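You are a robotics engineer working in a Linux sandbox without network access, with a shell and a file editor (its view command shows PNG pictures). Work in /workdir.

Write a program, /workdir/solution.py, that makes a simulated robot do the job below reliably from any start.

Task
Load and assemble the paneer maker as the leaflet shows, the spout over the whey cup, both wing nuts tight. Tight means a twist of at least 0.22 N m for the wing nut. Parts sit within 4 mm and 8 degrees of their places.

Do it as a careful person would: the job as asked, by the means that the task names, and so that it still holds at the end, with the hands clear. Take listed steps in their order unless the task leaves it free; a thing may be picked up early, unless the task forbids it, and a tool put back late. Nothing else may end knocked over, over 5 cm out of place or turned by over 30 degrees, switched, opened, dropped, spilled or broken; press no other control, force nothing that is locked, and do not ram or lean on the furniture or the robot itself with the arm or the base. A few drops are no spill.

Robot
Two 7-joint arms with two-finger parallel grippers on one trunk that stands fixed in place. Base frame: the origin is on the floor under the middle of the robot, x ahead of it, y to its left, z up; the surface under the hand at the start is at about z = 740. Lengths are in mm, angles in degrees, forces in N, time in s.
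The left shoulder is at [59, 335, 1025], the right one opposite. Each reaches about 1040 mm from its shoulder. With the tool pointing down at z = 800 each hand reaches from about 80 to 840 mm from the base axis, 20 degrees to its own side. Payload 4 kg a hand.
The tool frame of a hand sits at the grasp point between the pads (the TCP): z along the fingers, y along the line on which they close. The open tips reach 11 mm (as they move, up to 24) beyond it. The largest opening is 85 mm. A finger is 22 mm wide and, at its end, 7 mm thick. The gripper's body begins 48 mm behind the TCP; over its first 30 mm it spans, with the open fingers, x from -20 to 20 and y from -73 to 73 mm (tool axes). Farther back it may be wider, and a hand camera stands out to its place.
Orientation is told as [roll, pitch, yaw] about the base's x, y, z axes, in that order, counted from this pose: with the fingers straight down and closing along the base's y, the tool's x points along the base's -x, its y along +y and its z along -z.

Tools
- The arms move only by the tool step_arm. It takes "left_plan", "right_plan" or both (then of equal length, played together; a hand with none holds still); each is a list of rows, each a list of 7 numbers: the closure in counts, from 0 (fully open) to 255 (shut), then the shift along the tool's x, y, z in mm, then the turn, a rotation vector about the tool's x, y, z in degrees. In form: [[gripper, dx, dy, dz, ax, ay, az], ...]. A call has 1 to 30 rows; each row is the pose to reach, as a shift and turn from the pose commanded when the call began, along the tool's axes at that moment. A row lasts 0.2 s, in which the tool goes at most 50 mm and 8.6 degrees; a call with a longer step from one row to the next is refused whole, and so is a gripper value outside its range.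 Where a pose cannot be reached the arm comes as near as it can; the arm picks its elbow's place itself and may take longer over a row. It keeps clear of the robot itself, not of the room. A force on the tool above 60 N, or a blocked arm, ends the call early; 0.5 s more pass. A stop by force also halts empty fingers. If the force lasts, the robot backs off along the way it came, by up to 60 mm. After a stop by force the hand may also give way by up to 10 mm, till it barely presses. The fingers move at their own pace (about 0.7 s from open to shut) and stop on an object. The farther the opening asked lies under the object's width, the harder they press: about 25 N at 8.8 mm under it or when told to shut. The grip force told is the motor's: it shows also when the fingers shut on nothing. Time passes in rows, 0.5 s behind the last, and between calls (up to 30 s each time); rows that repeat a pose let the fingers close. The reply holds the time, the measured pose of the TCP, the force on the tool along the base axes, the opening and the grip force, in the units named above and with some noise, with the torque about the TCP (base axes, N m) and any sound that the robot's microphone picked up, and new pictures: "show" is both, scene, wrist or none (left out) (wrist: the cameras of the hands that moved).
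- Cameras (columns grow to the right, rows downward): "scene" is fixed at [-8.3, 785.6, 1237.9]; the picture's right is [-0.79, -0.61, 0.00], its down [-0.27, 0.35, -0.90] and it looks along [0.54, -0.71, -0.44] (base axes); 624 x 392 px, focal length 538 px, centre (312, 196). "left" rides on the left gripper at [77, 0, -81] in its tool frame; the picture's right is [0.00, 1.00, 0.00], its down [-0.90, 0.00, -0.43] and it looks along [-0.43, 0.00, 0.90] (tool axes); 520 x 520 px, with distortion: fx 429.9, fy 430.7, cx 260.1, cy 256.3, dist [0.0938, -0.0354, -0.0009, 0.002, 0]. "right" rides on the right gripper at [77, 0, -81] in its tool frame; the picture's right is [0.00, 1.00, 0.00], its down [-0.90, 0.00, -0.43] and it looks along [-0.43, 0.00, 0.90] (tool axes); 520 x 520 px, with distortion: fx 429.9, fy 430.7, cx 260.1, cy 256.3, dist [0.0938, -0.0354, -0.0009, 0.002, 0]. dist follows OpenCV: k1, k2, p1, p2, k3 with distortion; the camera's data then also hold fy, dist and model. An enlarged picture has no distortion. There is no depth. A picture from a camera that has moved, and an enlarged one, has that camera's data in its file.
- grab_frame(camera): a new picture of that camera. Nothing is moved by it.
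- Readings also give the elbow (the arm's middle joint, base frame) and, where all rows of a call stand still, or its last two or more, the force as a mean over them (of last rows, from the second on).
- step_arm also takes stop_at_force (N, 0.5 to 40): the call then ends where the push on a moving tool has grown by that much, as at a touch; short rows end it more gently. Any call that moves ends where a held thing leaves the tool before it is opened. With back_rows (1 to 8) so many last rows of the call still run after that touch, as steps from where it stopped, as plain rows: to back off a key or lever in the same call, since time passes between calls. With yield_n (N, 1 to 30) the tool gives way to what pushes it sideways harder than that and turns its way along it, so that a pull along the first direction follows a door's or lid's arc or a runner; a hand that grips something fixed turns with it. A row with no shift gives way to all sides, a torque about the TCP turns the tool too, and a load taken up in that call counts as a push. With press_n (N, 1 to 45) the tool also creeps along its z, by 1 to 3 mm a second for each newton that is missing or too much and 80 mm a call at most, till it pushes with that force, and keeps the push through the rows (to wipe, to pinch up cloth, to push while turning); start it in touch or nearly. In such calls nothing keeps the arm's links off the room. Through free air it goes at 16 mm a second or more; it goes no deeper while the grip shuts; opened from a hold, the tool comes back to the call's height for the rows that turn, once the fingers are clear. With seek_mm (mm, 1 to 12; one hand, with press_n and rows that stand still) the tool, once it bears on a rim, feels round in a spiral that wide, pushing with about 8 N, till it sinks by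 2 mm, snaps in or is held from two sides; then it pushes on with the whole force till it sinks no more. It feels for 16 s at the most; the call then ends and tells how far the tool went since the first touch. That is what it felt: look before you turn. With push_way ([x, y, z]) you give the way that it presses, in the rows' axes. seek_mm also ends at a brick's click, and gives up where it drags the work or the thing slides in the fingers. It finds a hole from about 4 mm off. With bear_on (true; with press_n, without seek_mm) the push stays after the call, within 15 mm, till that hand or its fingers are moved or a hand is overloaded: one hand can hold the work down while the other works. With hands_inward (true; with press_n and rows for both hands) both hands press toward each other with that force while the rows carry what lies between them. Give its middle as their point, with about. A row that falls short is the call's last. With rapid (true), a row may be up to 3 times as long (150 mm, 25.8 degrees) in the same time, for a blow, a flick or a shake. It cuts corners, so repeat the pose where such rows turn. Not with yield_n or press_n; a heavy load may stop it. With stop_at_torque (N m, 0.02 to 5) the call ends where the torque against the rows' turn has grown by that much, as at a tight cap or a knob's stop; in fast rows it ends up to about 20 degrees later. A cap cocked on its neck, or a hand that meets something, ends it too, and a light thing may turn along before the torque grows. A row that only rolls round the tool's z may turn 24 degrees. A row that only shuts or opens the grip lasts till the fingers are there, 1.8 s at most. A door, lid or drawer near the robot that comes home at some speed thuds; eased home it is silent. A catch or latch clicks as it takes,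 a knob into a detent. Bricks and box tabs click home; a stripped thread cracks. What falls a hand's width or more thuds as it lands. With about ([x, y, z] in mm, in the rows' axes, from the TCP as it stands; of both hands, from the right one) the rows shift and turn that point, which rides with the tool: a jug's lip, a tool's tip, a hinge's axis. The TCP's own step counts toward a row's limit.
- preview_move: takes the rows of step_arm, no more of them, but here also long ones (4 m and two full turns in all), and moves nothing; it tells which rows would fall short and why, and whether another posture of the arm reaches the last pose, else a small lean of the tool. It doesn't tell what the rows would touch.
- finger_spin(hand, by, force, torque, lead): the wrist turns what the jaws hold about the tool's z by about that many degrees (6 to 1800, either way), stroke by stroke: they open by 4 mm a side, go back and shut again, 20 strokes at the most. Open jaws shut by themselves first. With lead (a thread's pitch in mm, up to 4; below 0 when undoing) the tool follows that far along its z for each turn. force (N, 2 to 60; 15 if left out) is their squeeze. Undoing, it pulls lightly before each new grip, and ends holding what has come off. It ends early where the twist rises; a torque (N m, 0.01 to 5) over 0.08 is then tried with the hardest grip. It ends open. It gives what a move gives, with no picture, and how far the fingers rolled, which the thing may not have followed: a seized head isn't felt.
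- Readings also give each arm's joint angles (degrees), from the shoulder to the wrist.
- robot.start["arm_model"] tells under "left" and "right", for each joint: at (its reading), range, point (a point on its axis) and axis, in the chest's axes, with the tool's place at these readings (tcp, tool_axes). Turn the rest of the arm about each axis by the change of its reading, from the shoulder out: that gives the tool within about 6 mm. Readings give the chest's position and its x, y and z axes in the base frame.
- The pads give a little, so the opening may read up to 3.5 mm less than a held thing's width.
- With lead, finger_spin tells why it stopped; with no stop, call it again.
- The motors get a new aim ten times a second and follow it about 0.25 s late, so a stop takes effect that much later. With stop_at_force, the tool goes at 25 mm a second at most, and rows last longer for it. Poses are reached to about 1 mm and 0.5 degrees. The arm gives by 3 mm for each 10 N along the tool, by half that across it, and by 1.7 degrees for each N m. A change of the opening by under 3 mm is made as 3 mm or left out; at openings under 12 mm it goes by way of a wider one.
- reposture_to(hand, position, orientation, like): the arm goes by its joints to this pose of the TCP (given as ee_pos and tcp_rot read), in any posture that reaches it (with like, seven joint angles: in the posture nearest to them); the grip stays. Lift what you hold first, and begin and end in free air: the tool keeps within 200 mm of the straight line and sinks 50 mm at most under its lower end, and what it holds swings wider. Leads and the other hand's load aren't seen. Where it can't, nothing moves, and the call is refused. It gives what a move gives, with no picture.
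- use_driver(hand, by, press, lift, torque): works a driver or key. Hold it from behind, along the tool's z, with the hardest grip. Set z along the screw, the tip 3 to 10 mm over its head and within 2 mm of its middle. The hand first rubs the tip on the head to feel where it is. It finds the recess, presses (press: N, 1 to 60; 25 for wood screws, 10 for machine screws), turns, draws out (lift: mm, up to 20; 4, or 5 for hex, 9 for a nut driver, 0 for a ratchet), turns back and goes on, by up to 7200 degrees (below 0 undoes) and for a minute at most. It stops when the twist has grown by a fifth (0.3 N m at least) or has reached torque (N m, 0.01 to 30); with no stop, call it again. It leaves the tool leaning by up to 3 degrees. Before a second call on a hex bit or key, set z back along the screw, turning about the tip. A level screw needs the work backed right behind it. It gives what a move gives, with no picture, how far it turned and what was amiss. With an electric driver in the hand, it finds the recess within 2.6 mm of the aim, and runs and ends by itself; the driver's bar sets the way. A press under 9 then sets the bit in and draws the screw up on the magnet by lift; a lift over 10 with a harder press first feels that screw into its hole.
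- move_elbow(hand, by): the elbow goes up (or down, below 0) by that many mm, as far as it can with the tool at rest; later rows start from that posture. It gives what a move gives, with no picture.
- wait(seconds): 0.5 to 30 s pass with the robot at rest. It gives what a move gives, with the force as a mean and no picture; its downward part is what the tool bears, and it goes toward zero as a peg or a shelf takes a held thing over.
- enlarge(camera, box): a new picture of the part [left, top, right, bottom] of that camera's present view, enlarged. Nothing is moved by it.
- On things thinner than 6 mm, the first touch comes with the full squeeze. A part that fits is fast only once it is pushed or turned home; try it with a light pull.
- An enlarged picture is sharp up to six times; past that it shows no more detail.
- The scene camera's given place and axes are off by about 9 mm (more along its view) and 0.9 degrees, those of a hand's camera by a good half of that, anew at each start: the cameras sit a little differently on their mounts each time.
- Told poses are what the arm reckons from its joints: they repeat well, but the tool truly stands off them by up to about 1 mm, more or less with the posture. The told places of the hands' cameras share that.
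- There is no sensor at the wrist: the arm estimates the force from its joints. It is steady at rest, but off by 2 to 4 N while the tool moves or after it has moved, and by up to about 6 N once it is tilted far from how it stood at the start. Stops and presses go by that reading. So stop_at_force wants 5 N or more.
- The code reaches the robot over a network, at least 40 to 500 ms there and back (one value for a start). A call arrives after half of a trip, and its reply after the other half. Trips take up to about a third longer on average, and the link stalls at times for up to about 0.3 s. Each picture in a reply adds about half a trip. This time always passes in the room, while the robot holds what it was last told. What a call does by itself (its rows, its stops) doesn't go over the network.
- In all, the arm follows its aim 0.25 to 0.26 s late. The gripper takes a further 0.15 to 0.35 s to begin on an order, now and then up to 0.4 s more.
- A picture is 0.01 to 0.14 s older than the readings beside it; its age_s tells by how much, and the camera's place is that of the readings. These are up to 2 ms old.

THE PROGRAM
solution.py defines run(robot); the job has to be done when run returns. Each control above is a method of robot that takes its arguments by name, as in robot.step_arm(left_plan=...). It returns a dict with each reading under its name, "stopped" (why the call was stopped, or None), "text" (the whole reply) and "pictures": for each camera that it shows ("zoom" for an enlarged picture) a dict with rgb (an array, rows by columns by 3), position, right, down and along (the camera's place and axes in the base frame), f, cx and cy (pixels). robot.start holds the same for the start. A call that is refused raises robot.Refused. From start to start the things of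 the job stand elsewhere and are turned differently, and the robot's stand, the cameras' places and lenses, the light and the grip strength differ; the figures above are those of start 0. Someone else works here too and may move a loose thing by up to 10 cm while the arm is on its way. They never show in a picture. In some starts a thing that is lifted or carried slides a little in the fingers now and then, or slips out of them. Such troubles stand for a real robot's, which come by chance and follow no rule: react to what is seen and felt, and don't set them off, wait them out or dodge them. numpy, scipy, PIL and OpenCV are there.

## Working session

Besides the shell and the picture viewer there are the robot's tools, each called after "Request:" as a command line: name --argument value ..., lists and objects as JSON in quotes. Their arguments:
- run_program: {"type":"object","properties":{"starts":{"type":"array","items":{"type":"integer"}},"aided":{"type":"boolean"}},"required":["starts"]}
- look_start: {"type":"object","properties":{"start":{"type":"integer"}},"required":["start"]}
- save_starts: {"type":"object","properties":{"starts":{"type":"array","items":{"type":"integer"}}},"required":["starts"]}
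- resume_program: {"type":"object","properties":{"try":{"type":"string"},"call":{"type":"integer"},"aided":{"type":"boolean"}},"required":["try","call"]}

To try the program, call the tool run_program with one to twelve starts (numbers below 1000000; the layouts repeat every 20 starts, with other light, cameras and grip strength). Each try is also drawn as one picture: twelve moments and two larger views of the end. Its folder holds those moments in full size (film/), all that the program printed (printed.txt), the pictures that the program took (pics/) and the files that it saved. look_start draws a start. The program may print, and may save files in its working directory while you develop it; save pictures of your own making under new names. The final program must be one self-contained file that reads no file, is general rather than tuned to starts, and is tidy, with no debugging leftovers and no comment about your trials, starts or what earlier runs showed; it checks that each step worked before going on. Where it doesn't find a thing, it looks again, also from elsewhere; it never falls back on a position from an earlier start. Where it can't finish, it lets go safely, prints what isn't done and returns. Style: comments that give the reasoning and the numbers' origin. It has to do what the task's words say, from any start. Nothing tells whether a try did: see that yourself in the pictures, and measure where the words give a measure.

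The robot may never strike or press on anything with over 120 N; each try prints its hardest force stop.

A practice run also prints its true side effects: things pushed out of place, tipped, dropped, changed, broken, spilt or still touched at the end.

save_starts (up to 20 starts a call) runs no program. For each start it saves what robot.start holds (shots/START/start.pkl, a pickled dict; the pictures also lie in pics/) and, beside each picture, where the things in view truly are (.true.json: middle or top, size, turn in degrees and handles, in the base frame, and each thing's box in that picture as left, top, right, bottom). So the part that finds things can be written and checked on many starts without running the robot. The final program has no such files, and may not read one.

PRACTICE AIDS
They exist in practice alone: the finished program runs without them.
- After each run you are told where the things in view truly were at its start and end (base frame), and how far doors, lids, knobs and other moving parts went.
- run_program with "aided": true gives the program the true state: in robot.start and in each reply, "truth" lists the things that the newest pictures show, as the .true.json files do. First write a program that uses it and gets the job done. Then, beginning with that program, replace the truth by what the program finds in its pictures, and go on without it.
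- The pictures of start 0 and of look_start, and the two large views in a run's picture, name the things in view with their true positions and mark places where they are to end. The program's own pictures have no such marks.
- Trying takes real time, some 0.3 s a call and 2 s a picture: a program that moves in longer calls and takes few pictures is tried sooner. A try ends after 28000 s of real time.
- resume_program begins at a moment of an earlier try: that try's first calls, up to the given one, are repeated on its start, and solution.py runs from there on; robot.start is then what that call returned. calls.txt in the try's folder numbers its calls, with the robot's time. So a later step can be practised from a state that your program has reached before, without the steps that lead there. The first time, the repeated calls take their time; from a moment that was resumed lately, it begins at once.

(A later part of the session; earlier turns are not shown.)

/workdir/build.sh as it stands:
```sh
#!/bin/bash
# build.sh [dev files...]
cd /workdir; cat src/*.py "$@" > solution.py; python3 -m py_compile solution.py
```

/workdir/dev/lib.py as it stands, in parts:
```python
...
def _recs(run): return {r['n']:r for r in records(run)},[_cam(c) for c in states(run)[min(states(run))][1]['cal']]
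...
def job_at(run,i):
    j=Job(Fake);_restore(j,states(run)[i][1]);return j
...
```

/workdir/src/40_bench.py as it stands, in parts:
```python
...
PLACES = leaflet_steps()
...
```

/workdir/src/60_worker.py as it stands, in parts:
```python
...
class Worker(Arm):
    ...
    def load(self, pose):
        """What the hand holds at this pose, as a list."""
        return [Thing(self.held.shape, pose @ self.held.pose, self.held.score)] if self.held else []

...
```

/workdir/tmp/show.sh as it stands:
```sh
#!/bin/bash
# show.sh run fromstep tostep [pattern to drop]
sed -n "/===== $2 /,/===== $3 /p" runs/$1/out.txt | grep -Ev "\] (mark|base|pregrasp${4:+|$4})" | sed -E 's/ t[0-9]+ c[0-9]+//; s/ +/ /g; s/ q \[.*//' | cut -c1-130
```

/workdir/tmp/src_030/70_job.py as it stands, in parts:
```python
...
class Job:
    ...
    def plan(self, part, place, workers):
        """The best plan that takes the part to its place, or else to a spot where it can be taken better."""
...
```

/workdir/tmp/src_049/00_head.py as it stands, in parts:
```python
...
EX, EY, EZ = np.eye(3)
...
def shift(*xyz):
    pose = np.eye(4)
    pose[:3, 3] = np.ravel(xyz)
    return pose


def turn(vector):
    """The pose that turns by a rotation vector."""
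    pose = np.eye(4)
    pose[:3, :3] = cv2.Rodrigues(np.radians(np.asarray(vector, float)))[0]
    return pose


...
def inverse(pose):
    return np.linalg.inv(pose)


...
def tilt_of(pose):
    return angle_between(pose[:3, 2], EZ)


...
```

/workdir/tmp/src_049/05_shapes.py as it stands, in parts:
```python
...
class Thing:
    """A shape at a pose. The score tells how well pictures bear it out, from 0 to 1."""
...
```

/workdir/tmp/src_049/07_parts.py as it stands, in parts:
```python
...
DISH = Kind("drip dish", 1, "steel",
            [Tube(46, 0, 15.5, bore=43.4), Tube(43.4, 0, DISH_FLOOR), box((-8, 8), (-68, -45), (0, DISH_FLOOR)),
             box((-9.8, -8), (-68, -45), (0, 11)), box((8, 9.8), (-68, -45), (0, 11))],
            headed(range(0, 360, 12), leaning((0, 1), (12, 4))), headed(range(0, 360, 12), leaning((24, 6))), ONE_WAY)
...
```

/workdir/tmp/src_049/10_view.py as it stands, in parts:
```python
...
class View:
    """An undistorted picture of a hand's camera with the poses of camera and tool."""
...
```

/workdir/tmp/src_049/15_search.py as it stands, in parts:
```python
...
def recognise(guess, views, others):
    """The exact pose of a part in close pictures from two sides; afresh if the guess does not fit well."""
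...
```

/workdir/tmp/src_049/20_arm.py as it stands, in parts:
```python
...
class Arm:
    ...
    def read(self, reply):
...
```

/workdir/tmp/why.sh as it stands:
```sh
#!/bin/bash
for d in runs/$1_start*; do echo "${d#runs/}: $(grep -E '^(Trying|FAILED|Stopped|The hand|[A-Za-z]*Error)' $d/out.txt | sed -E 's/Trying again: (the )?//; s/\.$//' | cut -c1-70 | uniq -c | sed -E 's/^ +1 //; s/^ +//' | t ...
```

Request:
run_program --starts '[300,301,302,303,304,305,306,307,308,309]'

```text
start 300: the program ran to its end; ended at 1920 s after 865 calls; force stops 0; side effects: none; picture: runs/049_start300/film.png
truly, at the start (base frame, mm): paneer maker base middle [468.0, 32.0, 846.0], turned 169.0 degrees; drip dish middle [606.0, 411.0, 759.0], turned -40.0 degrees; whey cup middle [344.0, -166.0, 762.0], turned 71.0 degrees; drain disc middle [378.0, 370.0, 754.0], turned 103.0 degrees; cake of curd middle [474.0, 343.0, 758.0], turned -72.0 degrees; drain disc middle [474.0, 450.0, 754.0], turned -84.0 degrees; cake of curd middle [369.0, 218.0, 758.0], turned 9.0 degrees; cheese hoop middle [561.0, 238.0, 781.0], turned 23.0 degrees; follower middle [451.0, 232.0, 768.0], turned 13.0 degrees; press bar middle [580.0, -236.0, 757.0], turned -76.0 degrees; spring seat middle [319.0, -354.0, 750.0], turned 89.0 degrees; press spring middle [399.0, -175.0, 765.0], turned 130.0 degrees; thick washer middle [477.0, -172.0, 752.0], turned 149.0 degrees; spring seat middle [464.0, -231.0, 754.0], turned -19.0 degrees; press spring middle [512.0, -289.0, 765.0], turned 164.0 degrees; thick washer middle [510.0, -348.0, 752.0], turned -173.0 degrees
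truly, at the end (base frame, mm): paneer maker base middle [468.0, 32.0, 846.0], turned 169.0 degrees; drip dish middle [466.0, 18.0, 798.0], turned 169.0 degrees; whey cup middle [478.0, 89.0, 774.0], turned -56.0 degrees; drain disc middle [463.0, 7.0, 798.0], turned -43.0 degrees; cake of curd middle [464.0, 7.0, 834.0], turned -108.0 degrees; drain disc middle [464.0, 7.0, 822.0], turned -140.0 degrees; cake of curd middle [464.0, 7.0, 810.0], turned -28.0 degrees; cheese hoop middle [464.0, 8.0, 825.0], turned -10.0 degrees; follower middle [464.0, 9.0, 860.0], turned -12.0 degrees; press bar middle [464.0, 7.0, 886.0], turned -11.0 degrees; spring seat middle [542.0, -8.0, 897.0], turned 38.0 degrees; press spring middle [385.0, 23.0, 916.0], turned 91.0 degrees; thick washer middle [385.0, 22.0, 933.0], turned 161.0 degrees; spring seat middle [385.0, 23.0, 897.0], turned 21.0 degrees; press spring middle [542.0, -7.0, 916.0], turned -175.0 degrees; thick washer middle [542.0, -8.0, 933.0], turned -133.0 degrees
Trying again: the wing nut is not in the fingers.
The paneer maker is loaded and assembled, and both wing nuts are tight.

start 301: the program ran to its end; ended at 1581 s after 838 calls; force stops 0; side effects: none; picture: runs/049_start301/film.png
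truly, at the start (base frame, mm): paneer maker base middle [418.0, 61.0, 846.0], turned 1.0 degrees; drip dish middle [595.0, 480.0, 756.0], turned 167.0 degrees; whey cup middle [314.0, -235.0, 759.0], turned 173.0 degrees; drain disc middle [322.0, 485.0, 751.0], turned -46.0 degrees; cake of curd middle [421.0, 456.0, 758.0], turned -154.0 degrees; drain disc middle [365.0, 356.0, 754.0], turned -95.0 degrees; cake of curd middle [326.0, 270.0, 758.0], turned 175.0 degrees; cheese hoop middle [593.0, 268.0, 781.0], turned 122.0 degrees; follower middle [437.0, 268.0, 768.0], turned 151.0 degrees; press bar middle [562.0, -210.0, 757.0], turned -90.0 degrees; spring seat middle [405.0, -129.0, 754.0], turned -76.0 degrees; press spring middle [630.0, -166.0, 748.0], turned 104.0 degrees; thick washer middle [502.0, -177.0, 752.0], turned 11.0 degrees; spring seat middle [437.0, -292.0, 754.0], turned -35.0 degrees; press spring middle [338.0, -163.0, 765.0], turned 47.0 degrees; thick washer middle [377.0, -261.0, 752.0], turned -70.0 degrees
truly, at the end (base frame, mm): paneer maker base middle [418.0, 61.0, 846.0], turned 1.0 degrees; drip dish middle [419.0, 75.0, 798.0], turned 0.0 degrees; whey cup middle [418.0, 3.0, 774.0], turned 100.0 degrees; cake of curd middle [419.0, 88.0, 810.0], turned -145.0 degrees; drain disc middle [419.0, 87.0, 798.0], turned -154.0 degrees; cheese hoop middle [419.0, 87.0, 825.0], turned 90.0 degrees; follower middle [419.0, 87.0, 860.0], turned 126.0 degrees; press bar middle [417.0, 85.0, 886.0], turned 1.0 degrees; spring seat middle [338.0, 85.0, 897.0], turned -133.0 degrees; press spring middle [497.0, 87.0, 916.0], turned 179.0 degrees; spring seat middle [497.0, 86.0, 897.0], turned -60.0 degrees; press spring middle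 [338.0, 84.0, 916.0], turned -15.0 degrees; thick washer middle [337.0, 85.0, 933.0], turned -109.0 degrees; wing nut middle [497.0, 86.0, 946.0], turned 177.0 degrees; wing nut middle [337.0, 85.0, 946.0], turned -151.0 degrees; curd board middle [464.0, 349.0, 745.0], turned -95.0 degrees
Trying again: the drain disc is no longer where it was.
Trying again: the drain disc is not where it seemed to be.
The paneer maker is loaded and assembled, and both wing nuts are tight.

start 302: the program ran to its end; ended at 1460 s after 808 calls; force stops 0; side effects: none; picture: runs/049_start302/film.png
truly, at the start (base frame, mm): paneer maker base middle [491.0, -82.0, 846.0], turned 2.0 degrees; drip dish middle [622.0, 322.0, 758.0], turned -65.0 degrees; whey cup middle [507.0, -430.0, 762.0], turned -90.0 degrees; drain disc middle [397.0, 340.0, 754.0], turned -130.0 degrees; cake of curd middle [500.0, 229.0, 758.0], turned -174.0 degrees; drain disc middle [427.0, 207.0, 754.0], turned 77.0 degrees; cake of curd middle [675.0, 137.0, 754.0], turned -8.0 degrees; cheese hoop middle [587.0, 125.0, 781.0], turned -4.0 degrees; follower middle [489.0, 124.0, 768.0], turned 151.0 degrees; press bar middle [612.0, -360.0, 757.0], turned -90.0 degrees; spring seat middle [392.0, -453.0, 754.0], turned 161.0 degrees; press spring middle [449.0, -445.0, 765.0], turned -125.0 degrees; thick washer middle [394.0, -311.0, 752.0], turned 164.0 degrees; spring seat middle [437.0, -320.0, 754.0], turned -90.0 degrees; press spring middle [524.0, -368.0, 765.0], turned -169.0 degrees; thick washer middle [542.0, -330.0, 752.0], turned -90.0 degrees
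truly, at the end (base frame, mm): paneer maker base middle [491.0, -82.0, 846.0], turned 2.0 degrees; drip dish middle [491.0, -67.0, 798.0], turned 3.0 degrees; whey cup middle [492.0, -140.0, 774.0], turned -11.0 degrees; cake of curd middle [489.0, -57.0, 810.0], turned 165.0 degrees; drain disc middle [490.0, -56.0, 798.0], turned 33.0 degrees; cake of curd middle [490.0, -57.0, 834.0], turned 110.0 degrees; cheese hoop middle [490.0, -56.0, 825.0], turned -23.0 degrees; follower middle [490.0, -56.0, 860.0], turned 135.0 degrees; press bar middle [490.0, -57.0, 886.0], turned 1.0 degrees; spring seat middle [411.0, -59.0, 897.0], turned -155.0 degrees; press spring middle [411.0, -59.0, 916.0], turned -74.0 degrees; thick washer middle [411.0, -59.0, 933.0], turned -175.0 degrees; spring seat middle [570.0, -55.0, 897.0], turned -60.0 degrees; press spring middle [570.0, -55.0, 916.0], turned -127.0 degrees; thick washer middle [571.0, -55.0, 933.0], turned -60.0 degrees; wing nut middle [410.0, -59.0, 946.0], turned 104.0 degrees
The paneer maker is loaded and assembled, and both wing nuts are tight.

start 303: the program ran to its end; ended at 1627 s after 547 calls; force stops 0; side effects: none; picture: runs/049_start303/film.png
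truly, at the start (base frame, mm): paneer maker base middle [562.0, -78.0, 846.0], turned -75.0 degrees; drip dish middle [698.0, 311.0, 758.0], turned -9.0 degrees; whey cup middle [553.0, -334.0, 762.0], turned 123.0 degrees; drain disc middle [479.0, 109.0, 753.0], turned -138.0 degrees; cake of curd middle [556.0, 335.0, 758.0], turned 175.0 degrees; drain disc middle [486.0, 201.0, 754.0], turned -45.0 degrees; cake of curd middle [462.0, 337.0, 754.0], turned -29.0 degrees; cheese hoop middle [731.0, 141.0, 781.0], turned -9.0 degrees; follower middle [567.0, 129.0, 768.0], turned 90.0 degrees; press bar middle [712.0, -360.0, 757.0], turned -90.0 degrees; spring seat middle [555.0, -276.0, 754.0], turned 162.0 degrees; press spring middle [468.0, -374.0, 755.0], turned 5.0 degrees; thick washer middle [631.0, -305.0, 752.0], turned 28.0 degrees; spring seat middle [762.0, -412.0, 751.0], turned 150.0 degrees; press spring middle [460.0, -440.0, 755.0], turned 101.0 degrees; thick washer middle [658.0, -379.0, 752.0], turned 159.0 degrees
truly, at the end (base frame, mm): paneer maker base middle [566.0, -80.0, 846.0], turned -75.0 degrees; drip dish middle [580.0, -76.0, 798.0], turned -75.0 degrees; whey cup middle [510.0, -95.0, 774.0], turned 144.0 degrees; drain disc middle [591.0, -73.0, 798.0], turned -62.0 degrees; cake of curd middle [592.0, -73.0, 810.0], turned -130.0 degrees; drain disc middle [591.0, -73.0, 822.0], turned -69.0 degrees; cake of curd middle [591.0, -74.0, 834.0], turned -143.0 degrees; cheese hoop middle [591.0, -73.0, 825.0], turned -30.0 degrees; follower middle [591.0, -73.0, 860.0], turned 71.0 degrees; press bar middle [591.0, -73.0, 886.0], turned 106.0 degrees; spring seat middle [612.0, -150.0, 897.0], turned 172.0 degrees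; press spring middle [468.0, -374.0, 755.0], turned 5.0 degrees; thick washer middle [631.0, -305.0, 752.0], turned 29.0 degrees; spring seat middle [762.0, -412.0, 751.0], turned 150.0 degrees; press spring middle [460.0, -440.0, 755.0], turned 101.0 degrees; thick washer middle [658.0, -379.0, 752.0], turned 159.0 degrees
Trying again: the drip dish is no longer where it was.
Trying again: the drip dish does not sit right.
Trying again: the drip dish is not in the fingers.
Trying again: there is no way to take the spring seat.
Trying again: there is no way to take the spring seat.
Trying again: there is no way to take the spring seat.
Trying again: there is no way to take the spring seat.
Trying again: there is no way to take the spring seat.
Trying again: there is no way to take the spring seat.
Trying again: there is no way to take the spring seat.
Trying again: there is no way to take the spring seat.
Trying again: there is no way to take the spring seat.
Trying again: there is no way to take the spring seat.
Trying again: there is no way to take the spring seat.
Trying again: there is no way to take the spring seat.
Trying again: there is no way to take the spring seat.
Trying again: there is no way to take the spring seat.
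Trying again: there is no way to take the spring seat.
Trying again: there is no way to take the spring seat.
Trying again: there is no way to take the spring seat.
Trying again: there is no way to take the spring seat.
Trying again: there is no way to take the spring seat.
Trying again: there is no way to take the spring seat.
Stopped, as the spring seat could not be fitted. Not done: fitting a spring seat, fitting a press spring, fitting a press spring, fitting a thick washer, fitting a thick washer, fitting a wing nut, fitting a wing nut, tightening a wing nut, tightening a wing nut.

start 304: the program ran to its end; ended at 1945 s after 896 calls; force stops 0; side effects: none; picture: runs/049_start304/film.png
truly, at the start (base frame, mm): paneer maker base middle [645.0, 73.0, 846.0], turned -1.0 degrees; drip dish middle [815.0, 497.0, 758.0], turned -8.0 degrees; whey cup middle [638.0, -278.0, 762.0], turned -171.0 degrees; drain disc middle [773.0, 246.0, 751.0], turned -45.0 degrees; cake of curd middle [668.0, 465.0, 758.0], turned -90.0 degrees; drain disc middle [557.0, 375.0, 754.0], turned -94.0 degrees; cake of curd middle [532.0, 248.0, 754.0], turned 24.0 degrees; cheese hoop middle [756.0, 380.0, 781.0], turned -113.0 degrees; follower middle [590.0, 486.0, 768.0], turned -142.0 degrees; press bar middle [798.0, -241.0, 757.0], turned 86.0 degrees; spring seat middle [724.0, -266.0, 754.0], turned -55.0 degrees; press spring middle [567.0, -125.0, 765.0], turned -90.0 degrees; thick washer middle [567.0, -248.0, 752.0], turned -132.0 degrees; spring seat middle [701.0, -173.0, 754.0], turned 167.0 degrees; press spring middle [539.0, -162.0, 765.0], turned 102.0 degrees; thick washer middle [701.0, -120.0, 752.0], turned 91.0 degrees
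truly, at the end (base frame, mm): paneer maker base middle [642.0, 75.0, 846.0], turned -2.0 degrees; drip dish middle [642.0, 88.0, 798.0], turned -1.0 degrees; whey cup middle [641.0, 18.0, 774.0], turned -115.0 degrees; drain disc middle [642.0, 99.0, 822.0], turned -19.0 degrees; cake of curd middle [643.0, 99.0, 810.0], turned -157.0 degrees; drain disc middle [642.0, 99.0, 798.0], turned -43.0 degrees; cake of curd middle [643.0, 99.0, 834.0], turned 33.0 degrees; cheese hoop middle [642.0, 99.0, 825.0], turned 24.0 degrees; follower middle [642.0, 100.0, 860.0], turned 172.0 degrees; press bar middle [642.0, 100.0, 886.0], turned -2.0 degrees; spring seat middle [563.0, 102.0, 897.0], turned -70.0 degrees; press spring middle [722.0, 97.0, 916.0], turned -41.0 degrees; thick washer middle [563.0, 102.0, 933.0], turned 168.0 degrees; spring seat middle [723.0, 97.0, 897.0], turned 150.0 degrees; press spring middle [563.0, 101.0, 916.0], turned -63.0 degrees; thick washer middle [722.0, 98.0, 933.0], turned 94.0 degrees
Trying again: the jaws closed to 12 mm, which is not the thick washer.
The paneer maker is loaded and assembled, and both wing nuts are tight.

start 305: the program ran to its end; ended at 835 s after 328 calls; force stops 0; side effects: none; picture: runs/049_start305/film.png
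truly, at the start (base frame, mm): paneer maker base middle [525.0, -13.0, 846.0], turned -82.0 degrees; drip dish middle [663.0, 349.0, 757.0], turned -84.0 degrees; whey cup middle [489.0, -401.0, 762.0], turned 140.0 degrees; drain disc middle [674.0, 247.0, 750.0], turned 151.0 degrees; cake of curd middle [420.0, 389.0, 758.0], turned -33.0 degrees; drain disc middle [545.0, 412.0, 750.0], turned 128.0 degrees; cake of curd middle [497.0, 268.0, 758.0], turned -90.0 degrees; cheese hoop middle [592.0, 184.0, 781.0], turned 93.0 degrees; follower middle [360.0, 169.0, 764.0], turned 79.0 degrees; press bar middle [612.0, -254.0, 757.0], turned -76.0 degrees; spring seat middle [661.0, -384.0, 751.0], turned -138.0 degrees; press spring middle [457.0, -350.0, 765.0], turned -4.0 degrees; thick washer middle [474.0, -242.0, 752.0], turned 111.0 degrees; spring seat middle [577.0, -399.0, 754.0], turned -38.0 degrees; press spring middle [544.0, -290.0, 765.0], turned 141.0 degrees; thick washer middle [517.0, -226.0, 752.0], turned -13.0 degrees
truly, at the end (base frame, mm): paneer maker base middle [525.0, -13.0, 846.0], turned -82.0 degrees; drip dish middle [736.0, 395.0, 748.0], turned -87.0 degrees; whey cup middle [468.0, -22.0, 774.0], turned 175.0 degrees; drain disc middle [674.0, 247.0, 750.0], turned 151.0 degrees; cake of curd middle [420.0, 389.0, 758.0], turned -33.0 degrees; drain disc middle [545.0, 412.0, 750.0], turned 128.0 degrees; cake of curd middle [497.0, 268.0, 758.0], turned -90.0 degrees; cheese hoop middle [592.0, 184.0, 781.0], turned 93.0 degrees; follower middle [360.0, 169.0, 764.0], turned 79.0 degrees; press bar middle [612.0, -254.0, 757.0], turned -76.0 degrees; spring seat middle [661.0, -384.0, 751.0], turned -138.0 degrees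; press spring middle [457.0, -350.0, 765.0], turned -4.0 degrees; thick washer middle [474.0, -242.0, 752.0], turned 111.0 degrees; spring seat middle [577.0, -399.0, 754.0], turned -38.0 degrees; press spring middle [544.0, -290.0, 765.0], turned 141.0 degrees; thick washer middle [517.0, -226.0, 752.0], turned -13.0 degrees
Trying again: the drip dish is no longer where it was.
Trying again: the drip dish is not where it seemed to be.
Trying again: the drip dish is not in the fingers.
Trying again: the drip dish is not in the fingers.
Trying again: the drip dish is not in the fingers.
Trying again: no drip dish is to be seen.
Trying again: the drip dish is not where it seemed to be.
Trying again: no drip dish is to be seen.
Trying again: no drip dish is to be seen.
Stopped, as the drip dish could not be fitted. Not done: fitting a drip dish, fitting a drain disc, fitting a cake of curd, fitting a drain disc, fitting a cake of curd, fitting a cheese hoop, fitting a follower, fitting a press bar, fitting a spring seat, fitting a spring seat, fitting a press spring, fitting a press spring, fitting a thick washer, fitting a thick washer, fitting a wing nut, fitting a wing nut, tightening a wing nut, tightening a wing nut.

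start 306: the program ran to its end; ended at 1660 s after 926 calls; force stops 0; side effects: none; picture: runs/049_start306/film.png
truly, at the start (base frame, mm): paneer maker base middle [693.0, -137.0, 846.0], turned 16.0 degrees; drip dish middle [740.0, 309.0, 758.0], turned -171.0 degrees; whey cup middle [697.0, -496.0, 762.0], turned -88.0 degrees; drain disc middle [824.0, 164.0, 750.0], turned -165.0 degrees; cake of curd middle [638.0, 310.0, 755.0], turned 80.0 degrees; drain disc middle [563.0, 165.0, 754.0], turned -85.0 degrees; cake of curd middle [669.0, 63.0, 758.0], turned -3.0 degrees; cheese hoop middle [812.0, 58.0, 777.0], turned -109.0 degrees; follower middle [516.0, 64.0, 764.0], turned 164.0 degrees; press bar middle [790.0, -471.0, 757.0], turned 89.0 degrees; spring seat middle [724.0, -352.0, 754.0], turned 82.0 degrees; press spring middle [650.0, -449.0, 765.0], turned 64.0 degrees; thick washer middle [657.0, -362.0, 752.0], turned -178.0 degrees; spring seat middle [714.0, -412.0, 754.0], turned 12.0 degrees; press spring middle [507.0, -434.0, 748.0], turned -82.0 degrees; thick washer middle [576.0, -334.0, 752.0], turned -4.0 degrees
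truly, at the end (base frame, mm): paneer maker base middle [693.0, -137.0, 846.0], turned 16.0 degrees; drip dish middle [688.0, -124.0, 798.0], turned 16.0 degrees; whey cup middle [708.0, -192.0, 774.0], turned -100.0 degrees; drain disc middle [685.0, -112.0, 822.0], turned 123.0 degrees; cake of curd middle [686.0, -112.0, 834.0], turned -15.0 degrees; drain disc middle [685.0, -113.0, 798.0], turned -107.0 degrees; cake of curd middle [685.0, -114.0, 810.0], turned 24.0 degrees; cheese hoop middle [685.0, -112.0, 825.0], turned -162.0 degrees; follower middle [686.0, -112.0, 860.0], turned -53.0 degrees; press bar middle [687.0, -113.0, 886.0], turned -164.0 degrees; spring seat middle [763.0, -91.0, 897.0], turned 83.0 degrees; press spring middle [609.0, -136.0, 916.0], turned 90.0 degrees; thick washer middle [762.0, -91.0, 933.0], turned 155.0 degrees; spring seat middle [609.0, -136.0, 897.0], turned 39.0 degrees; press spring middle [763.0, -91.0, 916.0], turned 47.0 degrees; thick washer middle [609.0, -136.0, 933.0], turned 63.0 degrees
Trying again: the press bar is not in the fingers.
The paneer maker is loaded and assembled, and both wing nuts are tight.

start 307: the program ran to its end; ended at 2022 s after 875 calls; force stops 0; side effects: none; picture: runs/049_start307/film.png
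truly, at the start (base frame, mm): paneer maker base middle [654.0, 107.0, 846.0], turned 89.0 degrees; drip dish middle [604.0, 503.0, 758.0], turned 16.0 degrees; whey cup middle [642.0, -259.0, 762.0], turned 5.0 degrees; drain disc middle [476.0, 493.0, 751.0], turned 14.0 degrees; cake of curd middle [478.0, 393.0, 755.0], turned -108.0 degrees; drain disc middle [497.0, 265.0, 754.0], turned 135.0 degrees; cake of curd middle [611.0, 395.0, 758.0], turned -88.0 degrees; cheese hoop middle [744.0, 329.0, 781.0], turned -36.0 degrees; follower middle [613.0, 285.0, 768.0], turned 90.0 degrees; press bar middle [730.0, -163.0, 757.0], turned -71.0 degrees; spring seat middle [487.0, -121.0, 754.0], turned 40.0 degrees; press spring middle [488.0, -282.0, 765.0], turned 120.0 degrees; thick washer middle [760.0, -296.0, 751.0], turned 44.0 degrees; spring seat middle [650.0, -195.0, 754.0], turned -153.0 degrees; press spring middle [609.0, -190.0, 765.0], turned -97.0 degrees; thick washer middle [462.0, -208.0, 742.0], turned -9.0 degrees
truly, at the end (base frame, mm): paneer maker base middle [654.0, 107.0, 846.0], turned 89.0 degrees; drip dish middle [639.0, 108.0, 798.0], turned 91.0 degrees; whey cup middle [712.0, 106.0, 774.0], turned 56.0 degrees; drain disc middle [628.0, 107.0, 822.0], turned -73.0 degrees; cake of curd middle [630.0, 106.0, 834.0], turned -176.0 degrees; drain disc middle [629.0, 108.0, 798.0], turned 159.0 degrees; cake of curd middle [630.0, 107.0, 810.0], turned -125.0 degrees; cheese hoop middle [629.0, 107.0, 825.0], turned -74.0 degrees; follower middle [629.0, 106.0, 860.0], turned 67.0 degrees; press bar middle [628.0, 107.0, 886.0], turned 89.0 degrees; spring seat middle [627.0, 27.0, 897.0], turned -85.0 degrees; press spring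 middle [630.0, 187.0, 916.0], turned -130.0 degrees; thick washer middle [627.0, 27.0, 933.0], turned 93.0 degrees; spring seat middle [630.0, 187.0, 897.0], turned 114.0 degrees; press spring middle [627.0, 26.0, 916.0], turned 49.0 degrees; thick washer middle [629.0, 187.0, 933.0], turned -16.0 degrees
Trying again: the press spring is no longer where it was.
Trying again: the press spring is not where it seemed to be.
The paneer maker is loaded and assembled, and both wing nuts are tight.

start 308: the program ran to its end; ended at 1726 s after 896 calls; force stops 0; side effects: none; picture: runs/049_start308/film.png
truly, at the start (base frame, mm): paneer maker base middle [427.0, -3.0, 846.0], turned -11.0 degrees; drip dish middle [609.0, 386.0, 758.0], turned -92.0 degrees; whey cup middle [457.0, -330.0, 762.0], turned -90.0 degrees; drain disc middle [334.0, 264.0, 754.0], turned -177.0 degrees; cake of curd middle [373.0, 458.0, 758.0], turned 83.0 degrees; drain disc middle [336.0, 350.0, 753.0], turned -141.0 degrees; cake of curd middle [580.0, 297.0, 758.0], turned 89.0 degrees; cheese hoop middle [456.0, 457.0, 781.0], turned -16.0 degrees; follower middle [411.0, 217.0, 768.0], turned 50.0 degrees; press bar middle [519.0, -355.0, 757.0], turned -92.0 degrees; spring seat middle [454.0, -187.0, 754.0], turned -1.0 degrees; press spring middle [331.0, -183.0, 765.0], turned 159.0 degrees; thick washer middle [598.0, -186.0, 752.0], turned 116.0 degrees; spring seat middle [520.0, -180.0, 754.0], turned -150.0 degrees; press spring middle [623.0, -312.0, 748.0], turned -95.0 degrees; thick washer middle [394.0, -208.0, 752.0], turned -24.0 degrees
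truly, at the end (base frame, mm): paneer maker base middle [427.0, -3.0, 846.0], turned -12.0 degrees; drip dish middle [431.0, 12.0, 798.0], turned -11.0 degrees; whey cup middle [416.0, -59.0, 774.0], turned -16.0 degrees; drain disc middle [433.0, 22.0, 798.0], turned 140.0 degrees; drain disc middle [433.0, 22.0, 822.0], turned -96.0 degrees; cake of curd middle [434.0, 22.0, 810.0], turned -45.0 degrees; cheese hoop middle [433.0, 22.0, 825.0], turned -75.0 degrees; follower middle [433.0, 23.0, 860.0], turned 24.0 degrees; press bar middle [432.0, 22.0, 886.0], turned -11.0 degrees; spring seat middle [511.0, 6.0, 897.0], turned 11.0 degrees; press spring middle [511.0, 6.0, 916.0], turned 114.0 degrees; thick washer middle [354.0, 38.0, 933.0], turned 163.0 degrees; spring seat middle [354.0, 38.0, 897.0], turned -122.0 degrees; press spring middle [354.0, 38.0, 916.0], turned 107.0 degrees; thick washer middle [511.0, 6.0, 933.0], turned -67.0 degrees; wing nut middle [354.0, 38.0, 946.0], turned -169.0 degrees
The paneer maker is loaded and assembled, and both wing nuts are tight.

start 309: the program ran to its end; ended at 1656 s after 852 calls; force stops 0; side effects: none; picture: runs/049_start309/film.png
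truly, at the start (base frame, mm): paneer maker base middle [526.0, -88.0, 846.0], turned -177.0 degrees; drip dish middle [666.0, 347.0, 757.0], turned -150.0 degrees; whey cup middle [499.0, -389.0, 762.0], turned -177.0 degrees; drain disc middle [518.0, 105.0, 754.0], turned 139.0 degrees; cake of curd middle [497.0, 300.0, 758.0], turned -90.0 degrees; drain disc middle [417.0, 218.0, 754.0], turned -90.0 degrees; cake of curd middle [567.0, 226.0, 758.0], turned 79.0 degrees; cheese hoop middle [632.0, 118.0, 781.0], turned -118.0 degrees; follower middle [401.0, 105.0, 768.0], turned 170.0 degrees; press bar middle [614.0, -360.0, 757.0], turned -90.0 degrees; spring seat middle [475.0, -323.0, 754.0], turned -147.0 degrees; press spring middle [523.0, -267.0, 765.0], turned 116.0 degrees; thick washer middle [380.0, -341.0, 752.0], turned -180.0 degrees; spring seat middle [566.0, -372.0, 754.0], turned 10.0 degrees; press spring middle [366.0, -419.0, 755.0], turned 121.0 degrees; thick washer middle [520.0, -328.0, 752.0], turned -13.0 degrees
truly, at the end (base frame, mm): paneer maker base middle [526.0, -88.0, 846.0], turned -177.0 degrees; drip dish middle [527.0, -102.0, 798.0], turned -178.0 degrees; whey cup middle [522.0, -31.0, 774.0], turned -119.0 degrees; drain disc middle [528.0, -113.0, 822.0], turned 122.0 degrees; cake of curd middle [528.0, -112.0, 834.0], turned -135.0 degrees; drain disc middle [527.0, -113.0, 798.0], turned -127.0 degrees; cake of curd middle [528.0, -113.0, 810.0], turned 51.0 degrees; cheese hoop middle [527.0, -113.0, 825.0], turned -141.0 degrees; follower middle [527.0, -113.0, 860.0], turned 162.0 degrees; press bar middle [528.0, -114.0, 886.0], turned -177.0 degrees; spring seat middle [447.0, -117.0, 897.0],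 turned -122.0 degrees; press spring middle [607.0, -108.0, 916.0], turned 140.0 degrees; thick washer middle [607.0, -109.0, 933.0], turned -86.0 degrees; spring seat middle [607.0, -108.0, 897.0], turned 48.0 degrees; press spring middle [447.0, -118.0, 916.0], turned 159.0 degrees; thick washer middle [447.0, -118.0, 933.0], turned 2.0 degrees
Trying again: the press bar is no longer where it was.
Trying again: the wing nut is not in the fingers.
The paneer maker is loaded and assembled, and both wing nuts are tight.
```

```bash
cd /workdir && ./build.sh dev/rec.py dev/tr.py && ls runs/049_start305 && head -c 600 runs/049_start305/calls.txt && grep -nE "held thing|thud" runs/049_start305/calls.txt | cut -c1-200 | head
```

```text
calls.txt
film
film.png
pics
printed.txt
solution.py
1 1.2 s step_arm
2 9.7 s reposture_to
3 11.1 s step_arm
4 19.2 s reposture_to
5 27.8 s reposture_to
6 28.0 s enlarge
7 30.6 s reposture_to
8 30.8 s enlarge
9 33.2 s reposture_to
10 33.4 s enlarge
11 37.4 s reposture_to
12 37.6 s enlarge
13 42.0 s reposture_to
14 42.2 s enlarge
15 49.7 s reposture_to
16 49.9 s enlarge
17 55.6 s reposture_to
18 55.8 s enlarge
19 63.1 s reposture_to
20 63.3 s enlarge
21 75.4 s reposture_to
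22 75.6 s enlarge
23 78.4 s reposture_to
24 78.6 s enlarge
25 80.9 s reposture_to
26 81.1 s enlarge
27 84.6 s reposture_to
28 84.8 s enlarge
29 87.2 s reposture_to
30 87.3 s en
```

Request:
run_program --starts '[303,305]'

```text
start 303: the program ran to its end; ended at 1612 s after 837 calls; force stops 0; side effects: none; picture: runs/050_start303/film.png
truly, at the start (base frame, mm): paneer maker base middle [562.0, -78.0, 846.0], turned -75.0 degrees; drip dish middle [698.0, 311.0, 758.0], turned -9.0 degrees; whey cup middle [553.0, -334.0, 762.0], turned 123.0 degrees; drain disc middle [479.0, 109.0, 753.0], turned -138.0 degrees; cake of curd middle [556.0, 335.0, 758.0], turned 175.0 degrees; drain disc middle [486.0, 201.0, 754.0], turned -45.0 degrees; cake of curd middle [462.0, 337.0, 754.0], turned -29.0 degrees; cheese hoop middle [731.0, 141.0, 781.0], turned -9.0 degrees; follower middle [567.0, 129.0, 768.0], turned 90.0 degrees; press bar middle [712.0, -360.0, 757.0], turned -90.0 degrees; spring seat middle [555.0, -276.0, 754.0], turned 162.0 degrees; press spring middle [468.0, -374.0, 755.0], turned 5.0 degrees; thick washer middle [631.0, -305.0, 752.0], turned 28.0 degrees; spring seat middle [762.0, -412.0, 751.0], turned 150.0 degrees; press spring middle [460.0, -440.0, 755.0], turned 101.0 degrees; thick washer middle [658.0, -379.0, 752.0], turned 159.0 degrees
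truly, at the end (base frame, mm): paneer maker base middle [561.0, -77.0, 846.0], turned -76.0 degrees; drip dish middle [575.0, -73.0, 798.0], turned -80.0 degrees; whey cup middle [505.0, -92.0, 774.0], turned 144.0 degrees; drain disc middle [586.0, -71.0, 822.0], turned 139.0 degrees; cake of curd middle [587.0, -71.0, 810.0], turned 157.0 degrees; drain disc middle [586.0, -71.0, 798.0], turned -54.0 degrees; cake of curd middle [586.0, -71.0, 834.0], turned -151.0 degrees; cheese hoop middle [586.0, -71.0, 825.0], turned -30.0 degrees; follower middle [587.0, -72.0, 860.0], turned 73.0 degrees; press bar middle [586.0, -70.0, 886.0], turned 104.0 degrees; spring seat middle [605.0, -148.0, 897.0], turned 179.0 degrees; press spring middle [567.0, 7.0, 916.0], turned 93.0 degrees; spring seat middle [566.0, 7.0, 897.0], turned -122.0 degrees; thick washer middle [567.0, 7.0, 933.0], turned -168.0 degrees; wing nut middle [566.0, 7.0, 946.0], turned -179.0 degrees; wing nut middle [605.0, -149.0, 946.0], turned -32.0 degrees
1 retries; The paneer maker is loaded and assembled, and both wing nuts are tight.

start 305: the program ran to its end; ended at 1596 s after 886 calls; force stops 0; side effects: none; picture: runs/050_start305/film.png
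truly, at the start (base frame, mm): paneer maker base middle [525.0, -13.0, 846.0], turned -82.0 degrees; drip dish middle [663.0, 349.0, 757.0], turned -84.0 degrees; whey cup middle [489.0, -401.0, 762.0], turned 140.0 degrees; drain disc middle [674.0, 247.0, 750.0], turned 151.0 degrees; cake of curd middle [420.0, 389.0, 758.0], turned -33.0 degrees; drain disc middle [545.0, 412.0, 750.0], turned 128.0 degrees; cake of curd middle [497.0, 268.0, 758.0], turned -90.0 degrees; cheese hoop middle [592.0, 184.0, 781.0], turned 93.0 degrees; follower middle [360.0, 169.0, 764.0], turned 79.0 degrees; press bar middle [612.0, -254.0, 757.0], turned -76.0 degrees; spring seat middle [661.0, -384.0, 751.0], turned -138.0 degrees; press spring middle [457.0, -350.0, 765.0], turned -4.0 degrees; thick washer middle [474.0, -242.0, 752.0], turned 111.0 degrees; spring seat middle [577.0, -399.0, 754.0], turned -38.0 degrees; press spring middle [544.0, -290.0, 765.0], turned 141.0 degrees; thick washer middle [517.0, -226.0, 752.0], turned -13.0 degrees
truly, at the end (base frame, mm): paneer maker base middle [525.0, -13.0, 846.0], turned -82.0 degrees; drip dish middle [539.0, -11.0, 798.0], turned -81.0 degrees; whey cup middle [469.0, -22.0, 774.0], turned 175.0 degrees; drain disc middle [551.0, -9.0, 822.0], turned 103.0 degrees; cake of curd middle [551.0, -9.0, 810.0], turned 40.0 degrees; drain disc middle [551.0, -9.0, 798.0], turned 50.0 degrees; cake of curd middle [551.0, -9.0, 834.0], turned -120.0 degrees; cheese hoop middle [551.0, -9.0, 825.0], turned 67.0 degrees; follower middle [551.0, -9.0, 860.0], turned 25.0 degrees; press bar middle [551.0, -10.0, 886.0], turned 98.0 degrees; spring seat middle [539.0, 70.0, 897.0], turned -68.0 degrees; press spring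 middle [563.0, -89.0, 916.0], turned 24.0 degrees; thick washer middle [562.0, -88.0, 933.0], turned 122.0 degrees; spring seat middle [562.0, -88.0, 897.0], turned 0.0 degrees; press spring middle [538.0, 69.0, 916.0], turned -149.0 degrees; wing nut middle [379.0, -383.0, 758.0], turned -108.0 degrees
23 retries; Stopped, as the thick washer could not be fitted. Not done: fitting a thick washer, fitting a wing nut, fitting a wing nut, tightening a wing nut, tig
```

```bash
cd /workdir; ls runs/049_start303/pics | tail -4 | tr '\n' ' '; ls runs/049_start305/pics | grep -c png; tmp/why.sh 050 | cut -c1-400; cat > tmp/pp.py <<'EOF'
import sys,cv2,glob,os,numpy as np
H,C=int(sys.argv[1]),int(sys.argv[2]);ims=[]
for a in sys.argv[3:]:
    r,s=a.split(':',1);F=sorted(glob.glob('/workdir/runs/%s/pics/*.png'%r.replace('_','_start')),key=lambda f:int(os.path.basename(f).split('_')[0]))
    for f in eval('F['+s+']'):
        i=cv2.resize(cv2.imread(f),(H,H),interpolation=cv2.INTER_AREA);cv2.putText(i,str(F.index(f)),(2,14),0,.5,(0,255,255));ims.append(i)
ims+=[0*ims[0]]*(-len(ims)%C)
cv2.imwrite('/workdir/tmp/m.png',np.vstack([np.hstack(ims[i:i+C]) for i in range(0,len(ims),C)]))
EOF
python3 tmp/pp.py 160 9 049_305:54:88 049_303:-2:
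```

```text
599_zoom.json 599_zoom.png 601_zoom.json 601_zoom.png 137
050_start303: wing nut is not in the fingers;
050_start305: whey cup is no longer where it was;whey cup is not where it seemed to be;thick washer is not in the fingers;2 thick washer is not where it seemed to be;there is no way to take the thick washer;8 thick washer is not where it seemed to be;no thick washer is to be seen;4 thick washer is not where it seemed to be;thick washer is no longer where it was;3 thick washer is not where it seeme
```

View /workdir/tmp/m.png

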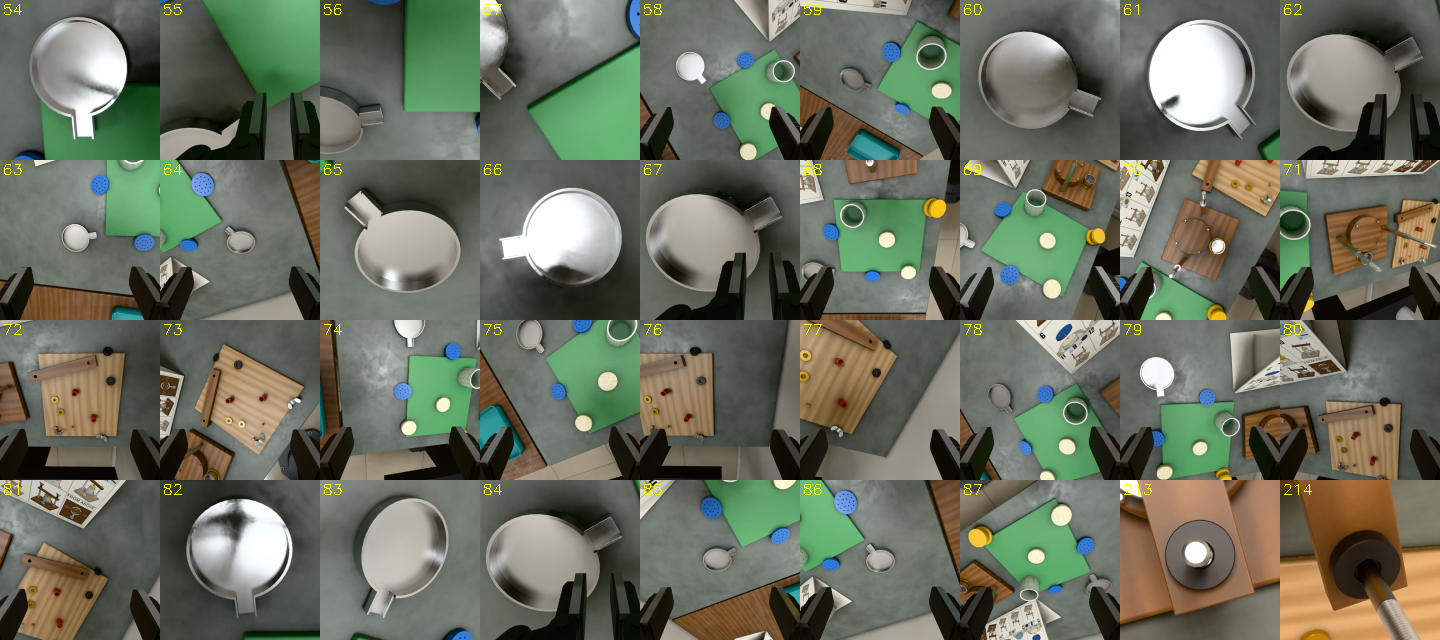

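```bash
cd /workdir && export OMP_NUM_THREADS=1 OPENBLAS_NUM_THREADS=1; grep enlarge runs/049_start305/calls.txt | sed -n '60p;65p;82p'; tmp/show.sh 050_start305 14 15 | grep -vE "Trying|goal|lower|hold" | cut -c1-110 | head -24; cat >> dev/lib.py <<'EOF'
def plain_view(run,i,calrun,side,w=85):
    f=sorted(glob.glob(run+'/pics/*.png'),key=lambda f:int(os.path.basename(f).split('_')[0]))[i]
    d=json.load(open(f[:-3]+'json'));d=d.get('camera',d) if isinstance(d.get('camera'),dict) else d
    return View(dict(d,rgb=cv2.imread(f)[:,:,::-1]),_recs(calrun)[1][side=='right'],w,np.eye(4))
EOF
cat > tmp/dd.py <<'EOF'
exec(open('/workdir/dev/lib.py').read())
A,B='/workdir/runs/049_start305','/workdir/runs/050_start305'
for I in ((60,61),(65,66),(82,83)):
    V=[plain_view(A,i,B,'left') for i in I]
    s=recognise(Thing(DISH,shift(747,395.6,740)@turn(-87*EZ)),V,[])
    print(s.middle,s.pose[:3,3],round(s.score,2),tilt_of(s.pose))
j=job_at(B,1);b=j.bench;b.loose=[t for t in b.loose if t.shape is not DISH]+[s];j.worker=j.workers[0]
P=j.plan(s,PLACES[1],j.workers);print(P.cost,P.worker.side,P.place is PLACES[1],P.grasp[:3,3],P.grasp[:3,2],inverse(P.style)[:3,3],P.sweep)
EOF
python3 tmp/dd.py
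```

```text
131 314.7 s enlarge
150 360.1 s enlarge
196 476.0 s enlarge
[492] step ===== 14 thick washer
[504] survey [ 488. -120. 977.]
 thick washer s=0.50 [529.7 60.4 805.2] tilt 91 gap -4.6
[508] examine thick washer s=0.16 [534.3 74. 807.9] tilt 89 moved [ 4.61 13.6 2.72] gap -5.1
[520] survey [530. 60. 805.]
 thick washer s=0.39 [690.2 135.1 749.2] tilt 61 gap -2.1
[529] examine thick washer s=0.00 [691.8 130. 743.4] tilt 70 moved [ 1.65 -5.08 -5.75] gap -8.2
[541] survey [690. 135. 749.]
 thick washer s=0.56 [484. 4.3 770.2] tilt 36 gap -2.4
[546] examine thick washer s=0.28 [489.7 -9.1 767.9] tilt 69 moved [ 5.72 -13.45 -2.29] gap -3.6
[559] survey [ 518. -310. 751.]
 thick washer s=0.43 [ 624.7 -110.9 771.3] tilt 60 gap 1.4
[567] examine thick washer s=0.10 [ 622.5 -105. 767.2] tilt 89 moved [-2.18 5.92 -4.14] gap -2.9
[579] survey [ 625. -111. 771.]
 thick washer s=0.22 [591.6 -29.1 804.4] tilt 87 gap -2.0
[583] examine thick washer s=0.14 [580.4 -46.9 804.1] tilt 87 moved [-11.2 -17.77 -0.3 ] gap -1.3
[595] survey [592. -29. 804.]
 thick washer s=0.29 [585.5 -97.3 899.8] tilt 66 gap -1.6
[599] examine thick washer s=0.20 [564.5 -94.6 901.7] tilt 74 moved [-20.98 2.71 1.88] gap -5.2
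[614] survey [518. 270. 745.]
 thick washer s=0.40 [437.1 85.4 769.7] tilt 68 gap -0.0
[622] examine thick washer s=0.15 [427.5 72.1 748.7] tilt 75 moved [ -9.66 -13.33 -20.96] gap -9.6
[634] survey [437. 85. 770.]
 thick washer s=0.39 [574.1 -27.6 905.5] tilt 85 gap 2.4
[736.97 408.93 748.49] [747.81 411.06 740.74] 0.48 5.653632098185393e-05
[741.25 402.7  748.23] [752.12 404.65 740.48] 0.49 4.1194025465722866e-05
[738.34 397.99 748.47] [749.3  399.33 740.72] 0.55 0.00018185979904274254
1.1958144323478541 left True [706.44 410.73 770.4 ] [-0. -0. -1.] [ -7.   -43.8   29.68] 6.0
```

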